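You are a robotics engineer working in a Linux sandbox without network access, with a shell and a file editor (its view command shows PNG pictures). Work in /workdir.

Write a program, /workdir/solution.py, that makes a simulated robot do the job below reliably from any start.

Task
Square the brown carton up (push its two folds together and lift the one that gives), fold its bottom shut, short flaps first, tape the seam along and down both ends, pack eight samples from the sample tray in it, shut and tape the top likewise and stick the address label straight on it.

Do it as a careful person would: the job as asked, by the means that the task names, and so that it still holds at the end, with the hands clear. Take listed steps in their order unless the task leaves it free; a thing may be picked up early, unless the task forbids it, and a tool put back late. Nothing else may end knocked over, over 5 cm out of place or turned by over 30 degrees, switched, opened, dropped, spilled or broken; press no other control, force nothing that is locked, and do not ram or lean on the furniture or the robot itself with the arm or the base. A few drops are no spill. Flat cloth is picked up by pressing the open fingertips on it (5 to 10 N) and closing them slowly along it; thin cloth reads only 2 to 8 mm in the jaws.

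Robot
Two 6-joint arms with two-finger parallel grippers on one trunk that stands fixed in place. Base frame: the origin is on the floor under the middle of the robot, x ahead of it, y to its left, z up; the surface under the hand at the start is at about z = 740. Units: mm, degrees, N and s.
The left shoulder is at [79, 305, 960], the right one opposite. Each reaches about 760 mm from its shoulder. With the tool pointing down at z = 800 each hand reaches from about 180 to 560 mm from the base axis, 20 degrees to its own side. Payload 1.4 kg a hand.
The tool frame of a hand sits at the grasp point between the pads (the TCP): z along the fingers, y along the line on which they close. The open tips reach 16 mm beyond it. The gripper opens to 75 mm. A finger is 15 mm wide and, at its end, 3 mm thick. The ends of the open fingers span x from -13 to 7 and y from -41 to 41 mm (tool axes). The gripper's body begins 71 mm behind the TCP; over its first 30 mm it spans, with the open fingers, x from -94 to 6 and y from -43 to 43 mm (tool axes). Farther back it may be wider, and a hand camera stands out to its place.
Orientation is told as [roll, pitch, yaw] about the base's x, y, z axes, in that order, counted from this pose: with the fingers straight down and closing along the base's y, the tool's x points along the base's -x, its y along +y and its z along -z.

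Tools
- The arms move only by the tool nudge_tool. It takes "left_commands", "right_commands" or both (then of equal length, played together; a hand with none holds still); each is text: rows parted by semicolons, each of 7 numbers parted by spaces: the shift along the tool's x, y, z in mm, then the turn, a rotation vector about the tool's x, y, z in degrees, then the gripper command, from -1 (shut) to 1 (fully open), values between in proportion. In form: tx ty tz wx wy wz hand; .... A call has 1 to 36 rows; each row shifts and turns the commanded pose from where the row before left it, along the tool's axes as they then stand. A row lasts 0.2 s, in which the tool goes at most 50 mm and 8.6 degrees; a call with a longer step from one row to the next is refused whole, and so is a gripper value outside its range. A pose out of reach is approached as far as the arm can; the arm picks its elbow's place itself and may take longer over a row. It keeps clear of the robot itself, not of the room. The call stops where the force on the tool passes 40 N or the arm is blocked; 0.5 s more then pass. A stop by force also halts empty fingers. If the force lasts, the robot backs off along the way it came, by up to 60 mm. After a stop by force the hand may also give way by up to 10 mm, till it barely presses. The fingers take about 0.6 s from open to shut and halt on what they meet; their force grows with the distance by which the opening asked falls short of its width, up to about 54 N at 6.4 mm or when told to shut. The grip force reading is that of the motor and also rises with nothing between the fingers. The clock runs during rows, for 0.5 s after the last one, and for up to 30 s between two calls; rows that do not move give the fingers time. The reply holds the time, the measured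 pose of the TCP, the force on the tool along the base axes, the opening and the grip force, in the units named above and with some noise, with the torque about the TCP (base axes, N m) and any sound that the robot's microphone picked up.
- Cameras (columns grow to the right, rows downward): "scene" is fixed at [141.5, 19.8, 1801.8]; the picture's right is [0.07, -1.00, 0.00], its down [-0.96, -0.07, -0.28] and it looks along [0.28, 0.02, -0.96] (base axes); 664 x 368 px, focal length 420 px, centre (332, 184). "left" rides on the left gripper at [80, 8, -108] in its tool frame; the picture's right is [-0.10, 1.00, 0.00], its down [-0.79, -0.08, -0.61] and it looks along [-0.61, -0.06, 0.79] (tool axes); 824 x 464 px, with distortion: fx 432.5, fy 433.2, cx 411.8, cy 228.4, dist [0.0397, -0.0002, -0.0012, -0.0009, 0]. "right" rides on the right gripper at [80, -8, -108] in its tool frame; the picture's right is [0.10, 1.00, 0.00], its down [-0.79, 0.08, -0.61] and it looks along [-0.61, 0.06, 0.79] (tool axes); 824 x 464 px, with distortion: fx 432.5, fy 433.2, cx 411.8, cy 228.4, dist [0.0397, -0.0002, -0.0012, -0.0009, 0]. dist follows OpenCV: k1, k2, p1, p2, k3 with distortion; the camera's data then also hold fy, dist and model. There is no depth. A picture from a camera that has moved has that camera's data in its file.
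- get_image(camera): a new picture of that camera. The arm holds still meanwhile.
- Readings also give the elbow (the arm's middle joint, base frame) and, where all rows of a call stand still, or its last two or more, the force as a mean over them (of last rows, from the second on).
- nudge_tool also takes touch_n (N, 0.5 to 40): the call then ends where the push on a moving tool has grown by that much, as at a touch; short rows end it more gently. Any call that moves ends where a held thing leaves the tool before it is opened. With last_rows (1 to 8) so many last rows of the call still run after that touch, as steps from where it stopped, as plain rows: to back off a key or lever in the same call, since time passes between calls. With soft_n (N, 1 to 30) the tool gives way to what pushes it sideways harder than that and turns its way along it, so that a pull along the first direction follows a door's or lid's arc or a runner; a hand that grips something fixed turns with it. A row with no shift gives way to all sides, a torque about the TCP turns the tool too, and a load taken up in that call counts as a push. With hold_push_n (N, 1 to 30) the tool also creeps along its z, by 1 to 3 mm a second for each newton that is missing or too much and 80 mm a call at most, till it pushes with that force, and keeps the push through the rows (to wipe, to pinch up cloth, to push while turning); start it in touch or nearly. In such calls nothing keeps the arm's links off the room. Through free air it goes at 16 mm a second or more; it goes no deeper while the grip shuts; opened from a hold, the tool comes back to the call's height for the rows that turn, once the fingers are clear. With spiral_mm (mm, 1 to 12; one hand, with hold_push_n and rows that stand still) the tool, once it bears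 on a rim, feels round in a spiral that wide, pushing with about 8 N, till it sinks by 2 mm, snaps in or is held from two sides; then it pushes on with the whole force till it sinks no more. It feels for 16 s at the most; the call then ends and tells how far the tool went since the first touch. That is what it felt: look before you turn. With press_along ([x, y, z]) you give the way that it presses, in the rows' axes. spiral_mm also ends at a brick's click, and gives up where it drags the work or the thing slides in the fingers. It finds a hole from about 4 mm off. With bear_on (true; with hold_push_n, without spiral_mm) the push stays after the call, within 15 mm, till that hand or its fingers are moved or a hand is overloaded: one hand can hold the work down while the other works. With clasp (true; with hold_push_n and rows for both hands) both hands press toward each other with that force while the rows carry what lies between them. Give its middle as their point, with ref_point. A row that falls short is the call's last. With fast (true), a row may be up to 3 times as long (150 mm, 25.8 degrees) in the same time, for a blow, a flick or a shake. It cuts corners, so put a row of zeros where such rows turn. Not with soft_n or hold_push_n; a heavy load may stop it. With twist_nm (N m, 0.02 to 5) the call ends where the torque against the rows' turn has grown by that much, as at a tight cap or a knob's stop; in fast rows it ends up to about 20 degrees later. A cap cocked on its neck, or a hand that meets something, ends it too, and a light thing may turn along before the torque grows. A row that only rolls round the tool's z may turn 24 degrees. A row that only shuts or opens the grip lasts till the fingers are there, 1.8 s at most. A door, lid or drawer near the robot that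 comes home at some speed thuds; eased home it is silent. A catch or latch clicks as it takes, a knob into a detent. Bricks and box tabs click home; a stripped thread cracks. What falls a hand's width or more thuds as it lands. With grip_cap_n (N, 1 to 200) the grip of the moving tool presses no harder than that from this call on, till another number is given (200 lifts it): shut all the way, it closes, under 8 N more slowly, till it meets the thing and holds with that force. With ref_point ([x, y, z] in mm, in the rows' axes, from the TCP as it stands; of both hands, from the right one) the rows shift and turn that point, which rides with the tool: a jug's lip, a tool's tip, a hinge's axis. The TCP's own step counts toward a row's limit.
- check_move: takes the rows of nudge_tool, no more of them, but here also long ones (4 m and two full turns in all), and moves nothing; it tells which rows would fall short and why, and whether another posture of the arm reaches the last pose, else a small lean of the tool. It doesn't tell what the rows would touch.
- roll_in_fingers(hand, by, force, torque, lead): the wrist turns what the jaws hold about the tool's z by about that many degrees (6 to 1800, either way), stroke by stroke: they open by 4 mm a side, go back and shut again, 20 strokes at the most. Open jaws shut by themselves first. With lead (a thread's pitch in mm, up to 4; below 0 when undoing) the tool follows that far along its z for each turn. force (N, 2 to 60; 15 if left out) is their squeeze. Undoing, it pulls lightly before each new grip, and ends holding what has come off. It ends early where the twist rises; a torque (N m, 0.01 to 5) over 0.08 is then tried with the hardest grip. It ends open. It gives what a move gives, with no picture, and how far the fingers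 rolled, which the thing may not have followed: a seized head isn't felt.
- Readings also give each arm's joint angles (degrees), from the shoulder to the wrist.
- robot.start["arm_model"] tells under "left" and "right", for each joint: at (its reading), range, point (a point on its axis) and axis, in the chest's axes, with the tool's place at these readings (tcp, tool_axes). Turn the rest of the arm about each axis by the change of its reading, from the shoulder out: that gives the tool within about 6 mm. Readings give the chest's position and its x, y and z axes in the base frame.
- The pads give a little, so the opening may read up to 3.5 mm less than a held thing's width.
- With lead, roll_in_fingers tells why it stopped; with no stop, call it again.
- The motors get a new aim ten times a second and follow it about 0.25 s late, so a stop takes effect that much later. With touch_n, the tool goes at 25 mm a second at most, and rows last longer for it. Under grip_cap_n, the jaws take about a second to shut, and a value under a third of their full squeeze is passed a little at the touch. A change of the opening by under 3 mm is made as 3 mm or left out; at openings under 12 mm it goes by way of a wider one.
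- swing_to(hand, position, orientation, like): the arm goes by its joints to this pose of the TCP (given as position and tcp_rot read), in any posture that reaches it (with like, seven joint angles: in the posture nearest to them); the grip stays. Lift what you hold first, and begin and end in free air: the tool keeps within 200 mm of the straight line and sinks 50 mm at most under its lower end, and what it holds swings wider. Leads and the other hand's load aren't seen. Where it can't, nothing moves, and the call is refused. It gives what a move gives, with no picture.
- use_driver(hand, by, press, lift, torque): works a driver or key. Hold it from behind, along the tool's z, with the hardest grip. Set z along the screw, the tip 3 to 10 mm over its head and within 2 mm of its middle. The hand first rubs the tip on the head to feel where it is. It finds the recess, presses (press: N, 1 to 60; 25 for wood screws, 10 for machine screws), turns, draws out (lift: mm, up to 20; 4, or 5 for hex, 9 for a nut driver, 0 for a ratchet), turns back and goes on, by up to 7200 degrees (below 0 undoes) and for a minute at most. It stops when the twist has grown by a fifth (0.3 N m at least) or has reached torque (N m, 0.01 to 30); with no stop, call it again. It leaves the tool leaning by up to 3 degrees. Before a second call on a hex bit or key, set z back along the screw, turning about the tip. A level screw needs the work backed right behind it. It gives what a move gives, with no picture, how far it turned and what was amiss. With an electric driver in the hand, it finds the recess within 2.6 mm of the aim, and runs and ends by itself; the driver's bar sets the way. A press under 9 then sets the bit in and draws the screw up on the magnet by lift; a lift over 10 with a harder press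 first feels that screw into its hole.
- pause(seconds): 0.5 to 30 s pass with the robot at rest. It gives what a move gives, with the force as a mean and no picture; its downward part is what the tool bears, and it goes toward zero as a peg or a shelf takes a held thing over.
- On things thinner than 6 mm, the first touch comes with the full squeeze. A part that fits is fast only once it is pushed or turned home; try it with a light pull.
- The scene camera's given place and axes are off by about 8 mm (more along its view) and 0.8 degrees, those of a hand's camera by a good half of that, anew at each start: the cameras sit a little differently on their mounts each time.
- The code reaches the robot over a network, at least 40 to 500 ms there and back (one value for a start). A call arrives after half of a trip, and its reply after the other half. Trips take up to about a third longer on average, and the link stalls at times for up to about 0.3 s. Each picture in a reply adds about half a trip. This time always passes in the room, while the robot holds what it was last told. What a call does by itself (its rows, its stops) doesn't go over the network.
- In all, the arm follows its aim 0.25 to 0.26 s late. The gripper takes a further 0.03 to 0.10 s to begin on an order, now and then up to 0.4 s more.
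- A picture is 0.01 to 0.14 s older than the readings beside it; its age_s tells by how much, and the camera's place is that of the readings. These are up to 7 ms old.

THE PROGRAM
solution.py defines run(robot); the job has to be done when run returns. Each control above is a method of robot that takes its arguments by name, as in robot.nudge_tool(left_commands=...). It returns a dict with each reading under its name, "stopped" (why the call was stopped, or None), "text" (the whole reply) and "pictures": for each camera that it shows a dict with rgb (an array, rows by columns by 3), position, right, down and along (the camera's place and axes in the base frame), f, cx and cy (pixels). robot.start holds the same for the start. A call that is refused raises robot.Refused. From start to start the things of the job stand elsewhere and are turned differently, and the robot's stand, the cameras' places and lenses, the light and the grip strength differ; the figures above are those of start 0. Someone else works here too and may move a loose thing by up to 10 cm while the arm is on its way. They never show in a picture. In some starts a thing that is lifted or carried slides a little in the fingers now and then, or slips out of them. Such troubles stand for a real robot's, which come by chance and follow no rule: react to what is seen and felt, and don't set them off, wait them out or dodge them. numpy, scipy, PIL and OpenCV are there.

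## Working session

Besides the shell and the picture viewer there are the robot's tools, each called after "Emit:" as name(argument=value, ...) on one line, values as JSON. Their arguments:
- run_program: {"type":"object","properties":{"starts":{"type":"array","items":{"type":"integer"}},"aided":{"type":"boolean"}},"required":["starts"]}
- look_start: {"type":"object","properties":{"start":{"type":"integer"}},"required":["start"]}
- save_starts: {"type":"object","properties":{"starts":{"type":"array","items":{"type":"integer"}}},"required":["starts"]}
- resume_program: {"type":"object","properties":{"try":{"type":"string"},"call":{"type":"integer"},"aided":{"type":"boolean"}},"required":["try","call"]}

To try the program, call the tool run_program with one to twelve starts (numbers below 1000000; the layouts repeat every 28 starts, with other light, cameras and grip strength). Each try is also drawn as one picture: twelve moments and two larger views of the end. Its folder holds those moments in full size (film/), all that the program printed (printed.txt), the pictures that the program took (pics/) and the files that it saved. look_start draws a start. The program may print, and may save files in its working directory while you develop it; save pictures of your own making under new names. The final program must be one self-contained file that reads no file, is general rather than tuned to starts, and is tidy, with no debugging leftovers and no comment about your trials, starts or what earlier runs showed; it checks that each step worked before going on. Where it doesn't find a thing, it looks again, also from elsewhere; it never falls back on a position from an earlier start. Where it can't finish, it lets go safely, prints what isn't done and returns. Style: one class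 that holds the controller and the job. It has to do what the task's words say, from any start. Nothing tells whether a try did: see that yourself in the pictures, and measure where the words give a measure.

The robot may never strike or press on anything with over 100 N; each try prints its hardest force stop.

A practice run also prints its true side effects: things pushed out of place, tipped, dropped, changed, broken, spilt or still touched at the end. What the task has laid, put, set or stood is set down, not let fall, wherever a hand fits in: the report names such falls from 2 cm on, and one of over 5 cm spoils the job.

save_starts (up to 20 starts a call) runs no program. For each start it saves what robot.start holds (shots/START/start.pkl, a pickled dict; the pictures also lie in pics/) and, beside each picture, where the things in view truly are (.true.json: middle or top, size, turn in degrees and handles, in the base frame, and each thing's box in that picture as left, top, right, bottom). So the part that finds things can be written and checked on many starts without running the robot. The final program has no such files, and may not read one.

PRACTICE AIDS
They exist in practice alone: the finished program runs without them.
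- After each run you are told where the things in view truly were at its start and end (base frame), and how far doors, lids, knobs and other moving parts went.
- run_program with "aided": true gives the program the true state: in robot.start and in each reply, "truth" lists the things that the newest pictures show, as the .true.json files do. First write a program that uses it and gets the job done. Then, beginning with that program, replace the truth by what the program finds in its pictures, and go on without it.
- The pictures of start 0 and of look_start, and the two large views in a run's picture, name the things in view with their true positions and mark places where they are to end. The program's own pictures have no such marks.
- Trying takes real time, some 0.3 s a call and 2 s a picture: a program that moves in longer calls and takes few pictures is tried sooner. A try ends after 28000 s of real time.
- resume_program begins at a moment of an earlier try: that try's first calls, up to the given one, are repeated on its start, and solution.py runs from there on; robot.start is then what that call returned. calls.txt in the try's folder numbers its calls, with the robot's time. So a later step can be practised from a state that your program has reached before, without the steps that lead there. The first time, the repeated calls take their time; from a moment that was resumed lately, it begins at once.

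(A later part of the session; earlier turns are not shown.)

```bash
cd /workdir; cat src/c_vision.py; cat dev/mk.py dev/hook.py dev/ed.py
```

```text
# Usual size of an arm's errors: joint zeros, shift and tilt of its base, shift and turn of its camera, zoom (%).
ERROR_SIZES = vec(1.2, 0.8, 0.8, 2.5, 2.5, 2.5, 10, 10, 5, 0.6, 0.6, 4, 4, 10, 0.4, 0.4, 0.4, 0.3)


def project(view, points):
    seen = (points - view.centre) @ view.axes @ view.lens.T
    return seen[..., :2] / np.maximum(seen[..., 2:], 5)


def matches(views):
    """Spots that two views share, as rows of: the two views' numbers, the pixel in one, the pixel in the other."""
    sift, found, rows = cv2.SIFT_create(600, contrastThreshold=0.015), {}, []
    for number, view in enumerate(views):
        spots, looks = sift.detectAndCompute(cv2.cvtColor(view.rgb, cv2.COLOR_RGB2GRAY), np.uint8(view.free))
        if len(spots) > 1:
            found[number] = np.array([point.pt for point in spots]) - 0.25, np.sqrt(looks / looks.sum(1, keepdims=True))
    for a, b in combinations(found, 2):
        unlike = 1 - found[a][1] @ found[b][1].T
        best, two = unlike.argmin(1), np.partition(unlike, 1, axis=1)
        sure = (unlike.argmin(0)[best] == np.arange(len(best))) & (two[:, 0] < 0.6 * two[:, 1])
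        rows += [(a, b, *found[a][0][i], *found[b][0][best[i]]) for i in np.flatnonzero(sure)]
    return np.array(rows)


def misses(views, rows):
    """By how many pixels the two lines of sight of each match pass each other."""
    a, b = rows[:, :2].T.astype(int)
    centres = np.array([view.centre for view in views])
    casts = np.array([view.axes @ np.linalg.inv(view.lens) for view in views])
    one, other = (unit(np.einsum('nij,nj->ni', casts[k], np.insert(pixels, 2, 1, axis=1)))
                  for k, pixels in ((a, rows[:, 2:4]), (b, rows[:, 4:])))
    first, second = np.cross(centres[a] - centres[b], one), np.cross(centres[a] - centres[b], other)
    return views[0].lens[0, 0] * (first * other).sum(1) / np.hypot(norm(first), norm(second))


def camera_axes(shot):
    return np.column_stack([shot['right'], shot['down'], shot['along']])


def cover(view, bodies, shrink=1):
    """The pixels that convex bodies cover, in a picture `shrink` times smaller."""
    mask = np.zeros(view.rgb[::shrink, ::shrink].shape[:2], np.uint8)
    for body in bodies:
        corners = np.clip(project(view, body), -5000, 5000) * 8 / shrink
        cv2.fillConvexPoly(mask, cv2.convexHull(np.int32(corners.round())), 1, shift=3)
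    return mask


def colours(view):
    return cv2.split(cv2.GaussianBlur(view.rgb * np.float32(view.balance), (0, 0), 0.8))


def shade(view, colour):
    """A picture that is above zero where the view has this colour."""
    if colour not in view.shades:
        r, g, b = colours(view)
        red = np.minimum(0.75 * r - 2 * g + b, r - 1.3 * b) - 3
        shades = {'red': red, 'card': np.minimum(r - 1.55 * b - 3, -red), 'white': np.minimum(g - 150, b - 0.75 * r),
                  'tray': np.minimum(1.1 * b - r, 140 - g)}
        view.shades = {name: np.int8(np.ceil(picture).clip(-127, 127)) for name, picture in shades.items()}
    return view.shades[colour]


def pick(picture, pixels):
    """A picture's values at an array of pixels, zero outside it."""
    pixels = np.float32(pixels)
    return cv2.remap(np.float32(picture), pixels.reshape(len(pixels), -1, 2), None,
                     cv2.INTER_LINEAR).reshape(pixels.shape[:-1])


def share(views, colour, points):
    """For each point, the share of the views of it that show this colour there."""
    seen, hits = 1e-6, 0
    for view in views:
        pixels = project(view, points)
        weight = pick(view.free, pixels) * unit(points - view.centre)[..., 2] ** 2
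        seen, hits = seen + weight, hits + weight * (pick(shade(view, colour), pixels) > 0)
    return hits / seen


CELL = 4
PLAN = np.stack(np.meshgrid(np.arange(100, 780, CELL), np.arange(-720, 720, CELL), 0.0, indexing='ij'), -1)[:, :, 0]


def search(views, colour, shape, headings, count):
    """The places and headings at which a shape best matches a plan of its colour."""
    plan = np.float32(share(views, colour, PLAN + Z * np.mean([body[:, 2].max() for body in shape(0, 0, 0)])))
    scores = []
    for heading in headings:
        inside = np.zeros((131, 131), np.uint8)
        for body in shape(0, 0, heading):
            cv2.fillConvexPoly(inside, cv2.convexHull(np.int32(np.round(body[:, 1::-1] / CELL + 65))), 1)
        around = cv2.dilate(inside, np.ones((9, 9), np.uint8)) - inside
        scores.append(cv2.filter2D(plan, -1, inside / inside.sum() - around / around.sum(),
                                   borderType=cv2.BORDER_CONSTANT))
    scores = np.array(scores)
    for _ in range(count):
        k, i, j = np.unravel_index(scores.argmax(), scores.shape)
        if scores[k, i, j] > 0.2:
            yield np.r_[PLAN[i, j, :2], headings[k]]
        scores[:, norm(PLAN - PLAN[i, j]) < 40] = -1


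def outline(view, bodies, colour, reach):
    """Points along the outline of some bodies, each with the nearest end of their colour across it."""
    corners = np.vstack(bodies)
    pixels, edges, first = project(view, corners), [], 0
    if np.min((corners - view.centre) @ view.axes[:, 2]) < 20:
        return None
    for body in bodies:
        hull = first + cv2.convexHull(np.float32(pixels[first:first + len(body)]), returnPoints=False)[:, 0]
        for a, b in zip(hull, np.roll(hull, 1)):
            count = min(int(norm(pixels[a] - pixels[b]) / 10) + 1, 30)
            edges += [(a, b, (k + 0.5) / count) for k in range(count)]
        first += len(body)
    a, b, t = map(np.array, zip(*edges))
    spots = project(view, corners[a] + t[:, None] * (corners[b] - corners[a]))
    out = unit(pixels[b] - pixels[a]) @ [[0, 1], [-1, 0]]
    shown = (pick(view.free, spots) == 1) & (pick(cover(view, bodies), spots + 3 * out) == 0)
    steps = np.arange(-reach, reach + 1)
    lines = spots[:, None] + steps[:, None] * out[:, None]
    values = pick(shade(view, colour), lines)
    ends = (values[:, :-1] > 0) & (values[:, 1:] <= 0) & (pick(view.free, lines)[:, 1:] == 1)
    kept = np.flatnonzero(shown & ends.any(1))
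    k = np.where(ends, abs(steps[:-1] + 0.5), np.inf).argmin(1)[kept]
    found = lines[kept, k] + (values[kept, k] / (values[kept, k] - values[kept, k + 1]))[:, None] * out[kept]
    return Record(view=view, a=a[kept], b=b[kept], t=t[kept, None], out=out[kept], found=found, shown=shown.sum())


def outlines(views, bodies, colour, reach):
    return [rim for rim in (outline(view, bodies, colour, reach) for view in views) if rim and rim.shown]


def gaps(rims, bodies):
    """By how many pixels the bodies' outlines lie beyond the ones found."""
    corners = np.vstack(bodies)
    return np.concatenate([[]] + [
        ((project(rim.view, corners[rim.a] + rim.t * (corners[rim.b] - corners[rim.a])) - rim.found) * rim.out).sum(1)
        for rim in rims])


def improve(fault, x, scale):
    """One step of a robust fit; x counts in usual sizes from a first guess."""
    miss = fault(x)
    slopes = np.array([fault(x + 0.01 * change) - miss for change in np.eye(len(x))]) / 0.01
    weighted = slopes * 0.2 / (scale + miss ** 2 / scale) ** 2
    return x - np.linalg.solve(weighted @ slopes.T + np.eye(len(x)), weighted @ miss + x)


def fit(views, colour, shape, guess, spread, reach=30):
    """The numbers at which a shape best fits its colour's outline, and the share of the outline that agrees."""
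    x = np.zeros(len(guess))
    for width in np.geomspace(reach, 4, 7).astype(int):
        rims = outlines(views, shape(*guess + x * spread), colour, width)
        x = improve(lambda y: gaps(rims, shape(*guess + y * spread)), x, width / 2)
    agreed = np.sum(abs(gaps(rims, shape(*guess + x * spread))) < 3)
    return guess + x * spread, agreed / max(sum(rim.shown for rim in rims), 15)


def fit_carton(views, carton, offset, turn):
    def posed(x, y, heading, corner, *upper):
        return altered(carton, middle=vec(x, y, 0), heading=heading, corner=corner, upper=vec(*upper))
    guess = np.r_[(carton.middle + offset)[:2], carton.heading + turn, carton.corner, carton.upper]
    spread = vec(40, 40, 15, 10 * (carton.corner > 2 and carton.lower[0] == 0), *[12 * (carton.on == 'flaps')] * 4)
    numbers, agreed = fit(views, 'card', lambda *numbers: carton_shape(posed(*numbers)), guess, spread, 40)
    return altered(posed(*numbers), middle=np.mean(carton_shape(posed(*numbers))[::3], axis=(0, 1))), agreed


THINGS = {'carton': ('card', flat_shape, range(-150, -29, 5)), 'gun': ('red', gun_shape, range(-60, 61, 6)),
          'label': ('white', label_shape, range(-30, 31, 10)), 'sample': ('red', cap_shape, [0])}


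def spot(views, name, tries=4, least=0.4):
    """Where things of one kind lie, as x, y and heading, the best fit first."""
    colour, shape, headings = THINGS[name]
    fits = [fit(views, colour, shape, guess, vec(10, 10, 5), 16)
            for guess in search(views, colour, shape, headings, tries)]
    found = []
    for numbers, agreed in sorted(fits, key=lambda result: -result[1]):
        if agreed > least and all(norm(numbers[:2] - other[:2]) > 35 for other in found):
            found.append(numbers)
    return found


def likeness(views, middles, attitude):
    """How well the views agree with a sample in this attitude at each of these places."""
    side, ends = drum(0, 0, 22, range(-20, 23, 6)), drum(0, 0, 16, (-23, 23))
    skin, normals, score = np.vstack([side, ends]), np.vstack([side * (1, 1, 0), 2 * ends * Z]), 0
    for view in views:
        pixels = project(view, middles[:, None] + skin @ attitude.T)
        facing = np.maximum(unit(view.centre - middles) @ attitude @ normals.T, 0) * pick(view.free, pixels)
        red, white, tray = (pick(shade(view, colour) > 0, pixels) for colour in ('red', 'white', 'tray'))
        score += (facing * np.where(skin[:, 2] > 13, 4 * red - 2, white / 2 - tray - red)).sum(1)
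    return score


def spot_stray(views, red, tray):
    """The place and attitude of the sample, on the tray or off it, that best explains a patch of red."""
    middles = red * (1, 1, 0) + block(range(-39, 40, 3), range(-39, 40, 3), (TABLE + 23,))
    middles[:, 2] += [5 * (cv2.pointPolygonTest(np.float32(tray[:4]), point[:2], False) > 0) for point in middles]
    attitudes = [rz(heading) @ ry(90) for heading in range(0, 360, 10)] + [ry(0), ry(180)]
    scores = np.array([likeness(views, middles, attitude) for attitude in attitudes])
    return Record(middle=middles[scores.max(0).argmax()], attitude=attitudes[scores.max(1).argmax()])


def tray_under(views, point):
    """Points along the rim of the tray that lies under a point."""
    plan = share(views, 'tray', PLAN + (TABLE + 8) * Z) + share(views, 'red', PLAN + SAMPLE_TOP * Z)
    patches = cv2.findContours(cv2.morphologyEx(np.uint8(plan > 0.5), cv2.MORPH_OPEN, np.ones((3, 3))),
                               cv2.RETR_EXTERNAL, cv2.CHAIN_APPROX_SIMPLE)[0]
    patch = max(map(cv2.convexHull, patches),
                key=lambda hull: cv2.pointPolygonTest(hull, (point[1::-1] - PLAN[0, 0, 1::-1]) / CELL, True))
    corners = cv2.boxPoints(cv2.minAreaRect(patch))[:, ::-1] * CELL + PLAN[0, 0, :2]
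    return np.linspace(corners, np.roll(corners, 1, 0), 40).reshape(-1, 2)


def tape_depth(views, point, normal, across):
    """How much less green a point of the carton shows than the card on either side, in the clearest view of it."""
    patch, depths = block(range(-8, 9, 2), range(-4, 5, 2)) @ [across, np.cross(normal, across)], []
    for view in views:
        pixels = project(view, point + np.outer((-44, 44, -8, 8), across)[:, None] + patch)
        if view.camera in HANDS and unit(view.centre - point) @ normal > 0.2 and pick(view.free, pixels).all():
            r, g, _ = colours(view)
            green = pick(g / (r + 1), pixels)
            depths.append(1 - green[2:].sum() / green[:2].sum())
    return max(depths, default=np.nan)
# mk.py final | mk.py FIRST LAST [run-folder-glob]   (resume: state after stage FIRST-1 of that run)
import sys, glob, pickle, base64, zlib, os
os.chdir('/workdir'); src = ''.join(open(f).read() for f in sorted(glob.glob('src/*.py')))
if sys.argv[1] != 'final':
    a, b = int(sys.argv[1]), int(sys.argv[2]); st = None
    if a:
        d = glob.glob('runs/' + sys.argv[3])[0]; raw = pickle.load(open(d + '/states.pkl', 'rb'))[a - 1]; st = base64.b64encode(zlib.compress(raw)); print('resume', d, 'call', pickle.loads(raw)[0])
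    src += open('dev/wrap.py').read() + 'FIRST, LAST, STATE = %d, %d, %r\nHOOK = %r\n' % (a, b, st, open('dev/hook.py').read())
open('solution.py', 'w').write(src); compile(src, 'solution.py', 'exec')
def after(job, name, fn):
    old = getattr(Packer, name)
    def g(self, *a, **k):
        r = old(self, *a, **k)
        try: fn(self, r, *a)
        except Exception as e: say('hook', name, repr(e))
        return r
    g.__name__ = name; setattr(Packer, name, g)
def flaps(): return ' '.join('%s%s:%.0f' % (t['name'].split()[2][0], t['name'].split()[3][0], t['now']) for t in SPY.truth if t['name'].endswith(('flap', 'left wall')))
globals()['flaps'] = flaps
oldfit = fit
def fit2(*a, oldfit=oldfit, **k):
    r = oldfit(*a, **k); who = sys._getframe(1).f_code.co_name
    if who in ('take', 'press_label', 'gun_pitch'): say('#%d %s fit' % (SPY.n, who), I(a[3]), F1(r[0] - a[3]), '%.2f' % r[1]); return r
    if a[1] != 'card': return r
    SPY.fits = getattr(SPY, '__dict__').get('fits', []) + [r[1]]; return r
globals()['fit'] = fit2
def fc(j, r, *a):
    c = j.carton; t = SPY.T('brown carton')
    say('#%d carton' % SPY.n, I(c.middle), 'hd %.1f cor %.1f' % (c.heading, c.corner), I(c.upper), 'ok %.2f/%d' % (max(SPY.fits), len(SPY.fits)), '| T', t and (I(t['centre']), t['yaw']), flaps()); SPY.fits = []
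after(job, 'find_carton', fc)
def sv(j, r): say('gun', F1(j.thing('gun')), 'label', F1(j.thing('label')), 'corr', I(j.corridor(450))); SPY.fits = []
after(job, 'survey', sv)
def troll(truth):
    T = lambda n: ([t for t in truth if t['name'].endswith(n)] + [None])[0]
    g, c = T('red tape gun'), T('brown carton')
    if not (g and c): return '-'
    hd = wrap(c['yaw'], 180); M = rz(hd); top = 927.5 if c['centre'][2] > 840 else 853.5
    C = vec(*c['centre'][:2], top + 3.5) - 76.75 * rz(c['yaw']) @ Y * (1 if c['centre'][2] < 840 else -1)
    a, b = (vec(*g['centre']) - C) @ M, (vec(*g['handles'][0]) - C) @ M; om = bearing((a[0] - b[0], b[2] - a[2])) + 10.4
    r = a + 140 * vec(cos(om), 0, -sin(om)) - 50 * vec(sin(om), 0, cos(om)); r[1] += (a[1] - b[1]) * 140 / 93
    return 'T om %.0f roller %s' % (om, I(r))
globals()['troll'] = troll
def rl(j, r, *a):
    c = SPY.T('brown carton'); M = rz(j.carton.heading)
    say('#%d roll' % SPY.n, I(a[-1]), 'rips', j.heard.count('rip'), 'lag', I(j.lag('right') @ M), 'F', I(np.array(j.reply['right_force']) @ M), 'snap' * j.heard.count('snap'), troll(SPY.truth), 'c', c and I([*c['centre'][:2], c['yaw']]), min([round(t['now']) for t in SPY.truth if t['name'].endswith('flap') and t['centre'][2] > 835] or [0]))
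after(job, 'roll', rl)
def tmid():
    c = SPY.T('brown carton')
    return c and (vec(*c['centre']) - 76.75 * rz(c['yaw']) @ Y * (1 if c['centre'][2] < 840 else -1), rz(wrap(c['yaw'], 180)), c['yaw'])
globals()['tmid'] = tmid
def jars():
    if not tmid(): return ''
    C, M, _ = tmid(); return ' '.join(I([*((vec(*t['centre']) - C) @ M)[:2], t['centre'][2]]) + ('/%d' % t['tilt'] if t.get('tilt', 0) > 2 else '') for t in SPY.truth if t['name'] == 'sample' and norm((vec(*t['centre']) - C)[:2]) < 125)
globals()['jars'] = jars
after(job, 'find_carton', lambda j, r, *a: jars() and say('   jars', jars()))
def lb(j, r, *a):
    t = SPY.T('address label')
    if t and tmid() and t['centre'][2] > 830: C, M, yaw = tmid(); say('   label', I((vec(*t['centre']) - C) @ M), 'yaw', wrap(t['yaw'] - yaw + 90, 180), t.get('tilt'), t.get('foot_top_z'))
after(job, 'find_carton', lb); after(job, 'press', lb)
def td(*a, old=tape_depth):
    r = old(*a); SPY.td = vars(SPY).get('td', []) + ['%.0f' % (1000 * r)]
    if len(SPY.td) == 14: say('   tape', *SPY.td[:8], '|', *SPY.td[8:11], '|', *SPY.td[11:]); SPY.td = []
    return r
globals()['tape_depth'] = td
def sp(views, name, tries=4, least=0.4, old=spot):
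    r = old(views, name, tries, least)
    if tries == 12: say('   count', ['%.2f' % fit(views, 'red', cap_shape, p, vec(10, 10, 5), 8)[1] for p in r])
    return r
globals()['spot'] = sp
def la(j, r): say('#%d around' % SPY.n, {k: [I(p) for p in v] for k, v in j.things.items() if v}, j.stray and (I(j.stray.middle), I(bearing(j.stray.attitude[:, 2])), I(j.stray.attitude[2, 2])), '| T', {(I(t['centre']), t['yaw'], t['tilt']) for c in SPY.data[-12:] for t in c['r'].get('truth', []) if t['name'] == 'sample' and t['centre'][2] < 769})
after(job, 'look_around', la)
import glob
def sub(a, b, n=1):
    hit = [f for f in glob.glob('/workdir/src/*.py') + ['/workdir/dev/' + x for x in ('dry.py', 'dry2.py', 'wrap.py', 'hook.py', 'off.py')] if a in open(f).read()]
    assert hit and (n == 0 or (len(hit) == 1 and open(hit[0]).read().count(a) == n)), (a, hit)
    for f in hit: s = open(f).read(); open(f, 'w').write(s.replace(a, b))
def redef(name, text):
    import re
    for f in glob.glob('/workdir/src/*.py'):
        s = open(f).read(); m = re.search(r'^( *)def %s\(.*\n(?:(?:\1 +.*)?\n)*' % name, s, re.M)
        if m:
            old = m.group(0); open(f, 'w').write(s.replace(old, (text.strip('\n') + old[len(old.rstrip('\n')):]) if text else '')); return
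    raise KeyError(name)
```

```bash
cd /workdir; cp -r src bak/src096pre; cat dev/wrap.py; cat dev/smoke.py; cat dev/sq.py | head -30; ls runs | tail -30 | tr '\n' ' '; df -h /workdir | tail -1
```

```text
# ---------------- development harness (not in the final file)
import pickle, base64, zlib, traceback, time, sys
np.set_printoptions(precision=1, suppress=True, linewidth=190)
def I(v): return ','.join('%d' % round(x) for x in np.ravel(v))
def F1(v): return ','.join('%.1f' % x for x in np.ravel(v))
LOG = open('log.txt', 'w')
def say(*a): builtins.print(*a, file=LOG); LOG.flush()
class Spy:
    def __init__(s, robot, n): s.r, s.n, s.start, s.Refused, s.truth, s.data = robot, n, robot.start, robot.Refused, robot.start.get('truth', []), []
    def __getattr__(s, k):
        def f(**kw):
            r = getattr(s.r, k)(**kw); s.n += 1; s.truth = r.get('truth', s.truth)
            fr = [x for x in traceback.extract_stack()[:-1] if x.name not in ('play', 'move', 'travel', '<module>', 'wait', 'look', '<listcomp>', 'g', '<lambda>', 'jaws', 'both')][-1]
            j = s.job; d = dict(n=s.n, call=k, at='%s:%d' % (fr.name, fr.lineno), r={a: b for a, b in r.items() if a != 'pictures'}, cam=kw.get('camera'), hands=[h for h in HANDS if h + '_commands' in kw or kw.get('hand') == h], sent=dict(j.sent), goal={h: vars(g) for h, g in j.goal.items()})
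            if k != 'get_image':
                j.reply = r; d['where'] = {h: j.where(h, j.goal[h].at) for h in HANDS}
            s.data.append(d)
            return r
        return f
    def T(s, name): return ([t for t in s.truth if t['name'].endswith(name)] + [None])[0]
import builtins
def print(*a):
    tb = sys.exc_info()[2]; at = '/'.join(f.name for f in traceback.extract_tb(tb)[1:5] if f.name != 'g') if tb else ''
    say('!!', *a, at); builtins.print(globals().get('STAGE'), '#%d' % SPY.n, *[str(x)[:110] for x in a])
def run(robot):
    state = pickle.loads(zlib.decompress(base64.b64decode(STATE))) if STATE else None
    spy = Spy(robot, state[0] if state else 0)
    if state:
        job = Packer.__new__(Packer); vars(job).update(state[1]); job.robot = spy
    else: job = Packer(spy)
    spy.job = job; states = {}; globals()['SPY'] = spy
    exec(HOOK, globals(), dict(job=job))
    try:
        for k, (name, step) in list(enumerate(job.steps()))[FIRST:LAST + 1]:
            say('== %d %s #%d t%.0f' % (k, getattr(step, 'func', step).__name__, spy.n, job.reply['time'])); globals()['STAGE'] = k; job.attempt(step)
            keep = {a: b for a, b in vars(job).items() if a not in ('robot', 'views', 'scene')}; keep['reply'] = {a: b for a, b in job.reply.items() if a not in ('pictures', 'truth')}
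            states[k] = pickle.dumps((spy.n, keep)); pickle.dump(states, open('states.pkl', 'wb'))
        say('== done #%d t%.0f' % (spy.n, job.reply['time'])); print('done')
    except Exception as e:
        msg = 'FAIL #%d %r %s' % (spy.n, e, [(f.name, f.lineno) for f in traceback.extract_tb(e.__traceback__)][1:6]); print(msg)
        for cam in ('scene',) + HANDS: spy.get_image(camera=cam)
    pickle.dump(spy.data, open('data.pkl', 'wb'))
# smoke.py [run]: runs solution.py against the recorded replies and pictures of a run (matched loosely): catches coding errors
import pickle, os, runpy, glob, json, sys, cv2, numpy as np
d = sorted(glob.glob('/workdir/runs/' + sys.argv[1]))[-1]; D = pickle.load(open(d + '/data.pkl', 'rb'))
P = [f for f in sorted(glob.glob(d + '/pics/*.png')) if '/000_' not in f]
for c, f in zip([c for c in D if c['cam']][::-1], P[::-1]): c['fn'] = f
os.makedirs('/workdir/tmp/smoke', exist_ok=True); os.chdir('/workdir/tmp/smoke'); G = runpy.run_path('/workdir/solution.py')
class R:
    class Refused(Exception): pass
    start = pickle.load(open('/workdir/shots/%d/start.pkl' % (int(d.split('start')[1]) % 28), 'rb')); n = 0; last = start
    def __getattr__(s, k):
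        def f(**kw):
            if k == 'get_image':
                R.n = next((i for i in range(R.n, len(D)) if D[i]['cam'] == kw['camera']), None) or max(i for i in range(len(D)) if D[i]['cam'] == kw['camera']); fn = D[R.n]['fn']; R.n += 1
                j = json.load(open(fn[:-4] + '.json')); j['rgb'] = cv2.imread(fn)[..., ::-1]; j['position'] = np.array(j['position']); return {'pictures': {kw['camera']: j}, 'text': ''}
            if R.n < len(D) and not D[R.n]['cam']: R.last = D[R.n]['r']; R.n += 1
            return R.last
        return f
G['run'](R()); os.path.exists('log.txt') and print(open('log.txt').read()[-int(os.environ.get('N', 900)):])
exec(open('/workdir/dev/off.py').read())
for g in sys.argv[1:]:
  for d in sorted(glob.glob('runs/'+g)):
    if not os.path.exists(d+'/data.pkl'): continue
    D=[c for c in data(d) if c['n']<200 and 'where' in c and len(c['hands'])==2 and c['goal']['left']['grip']==0]
    o=[]
    for c in D:
        f=-c['goal']['left']['force'][1]
        lag={h:c['where'][h][0]-c['goal'][h]['p']-c['goal'][h]['R']@c['goal'][h]['at'] for h in HANDS}
        T={t['name']:t for t in c['r'].get('truth',[])}; w=T.get('brown carton left wall'); w=w['now'] if w else 180-T.get('brown carton back wall',{'now':0})['now']
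        if c['goal']['left']['force'][2]<-5.9 and abs(c['goal']['left']['force'][2]+6)<.1: fl={h:c['where'][h][0][2] for h in HANDS}
        if 1.5<f<2.5: o.append('| z %.1f %.1f'%tuple(c['where'][h][0][2]-fl[h] for h in HANDS))
        if f>11 and abs(c['goal']['left']['force'][0])<3 and c['where']['left'][0][2]<760: o.append('%.0fN:%.0f(%.0f)'%(f,w,(lag['left']-lag['right'])[1]))
    print(d[5:],*o)
090_start80 091_start56 091_start59 091_start63 091_start64 091_start66 091_start69 091_start75 091_start78 091_start79 091_start83 092_start244170 092_start259737 092_start563880 092_start688552 092_start794409 092_start822955 092_start841720 092_start876902 092_start879789 092_start8826 093_start244170 093_start563880 093_start794409 094_start244170 094_start563880 094_start794409 095_start563880 095_start794409 x024 /dev/vda        252G  4.0G   78G   5% /
```

```bash
cd /workdir; sed -i "s/if who in ('take', 'press_label', 'gun_pitch')/if who in ('take', 'press_label', 'gun_pitch', 'sits_well')/" dev/hook.py; python3 dev/mk.py 0 27; ls runs/094_start794409 runs/094_start244170; awk 'length>120' src/*.py | wc -l; (time timeout 560 python3 dev/smoke.py 094_start244170) 2>&1 | tail -22
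```

```text
runs/094_start244170:
calls.txt
data.pkl
film
film.png
log.txt
pics
printed.txt
solution.py
states.pkl

runs/094_start794409:
calls.txt
data.pkl
film
film.png
log.txt
pics
printed.txt
solution.py
states.pkl
0
11 #244 Mishap: the sample is not where it was
11 #272 Mishap: the sample is not where it was
11 #300 Mishap: the sample is not where it was
11 #328 Mishap: the sample is not where it was
11 #328 FAIL #328 RuntimeError('a step failed time and again') [('attempt', 1395)]
4.0) lt:1 bt:1 lw:90 ft:1 rt:0
   jars 75,-31,770 77,32,770
#298 around {'sample': ['322,450,0', '372,347,0', '397,427,0']} ('409,342,768', '160', '0') | T {('477,411,768', 82.0, 0), ('328,457,768', 85.0, 0), ('402,434,768', 71.0, 0), ('303,376,768', 78.0, 0), ('452,330,768', 75.0, 0), ('377,353,768', 64.0, 0)}
#300 take fit 397,427,0 0.0,0.0,0.0 0.00
!! Mishap: the sample is not where it was pack/take_sample/take/expect
#313 carton 377,-20,798 hd -47.3 cor 90.0 8,0,5,2 ok 0.65/153 | T ('327,-64,797', 133.0) ft:1 lt:1 rt:0 bt:1 lw:90 fb:90 lb:90
   jars 80,-31,770 79,31,770
#326 around {'sample': ['324,451,1']} ('299,375,768', '0', '1') | T {('303,376,768', 78.0, 0), ('328,457,768', 85.0, 0)}
#328 take fit 324,451,1 0.0,0.0,0.0 0.00
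!! Mishap: the sample is not where it was pack/take_sample/take/expect
!! FAIL #328 RuntimeError('a step failed time and again') [('attempt', 1395)] attempt


real	1m28.960s
user	1m37.748s
sys	0m2.210s
```

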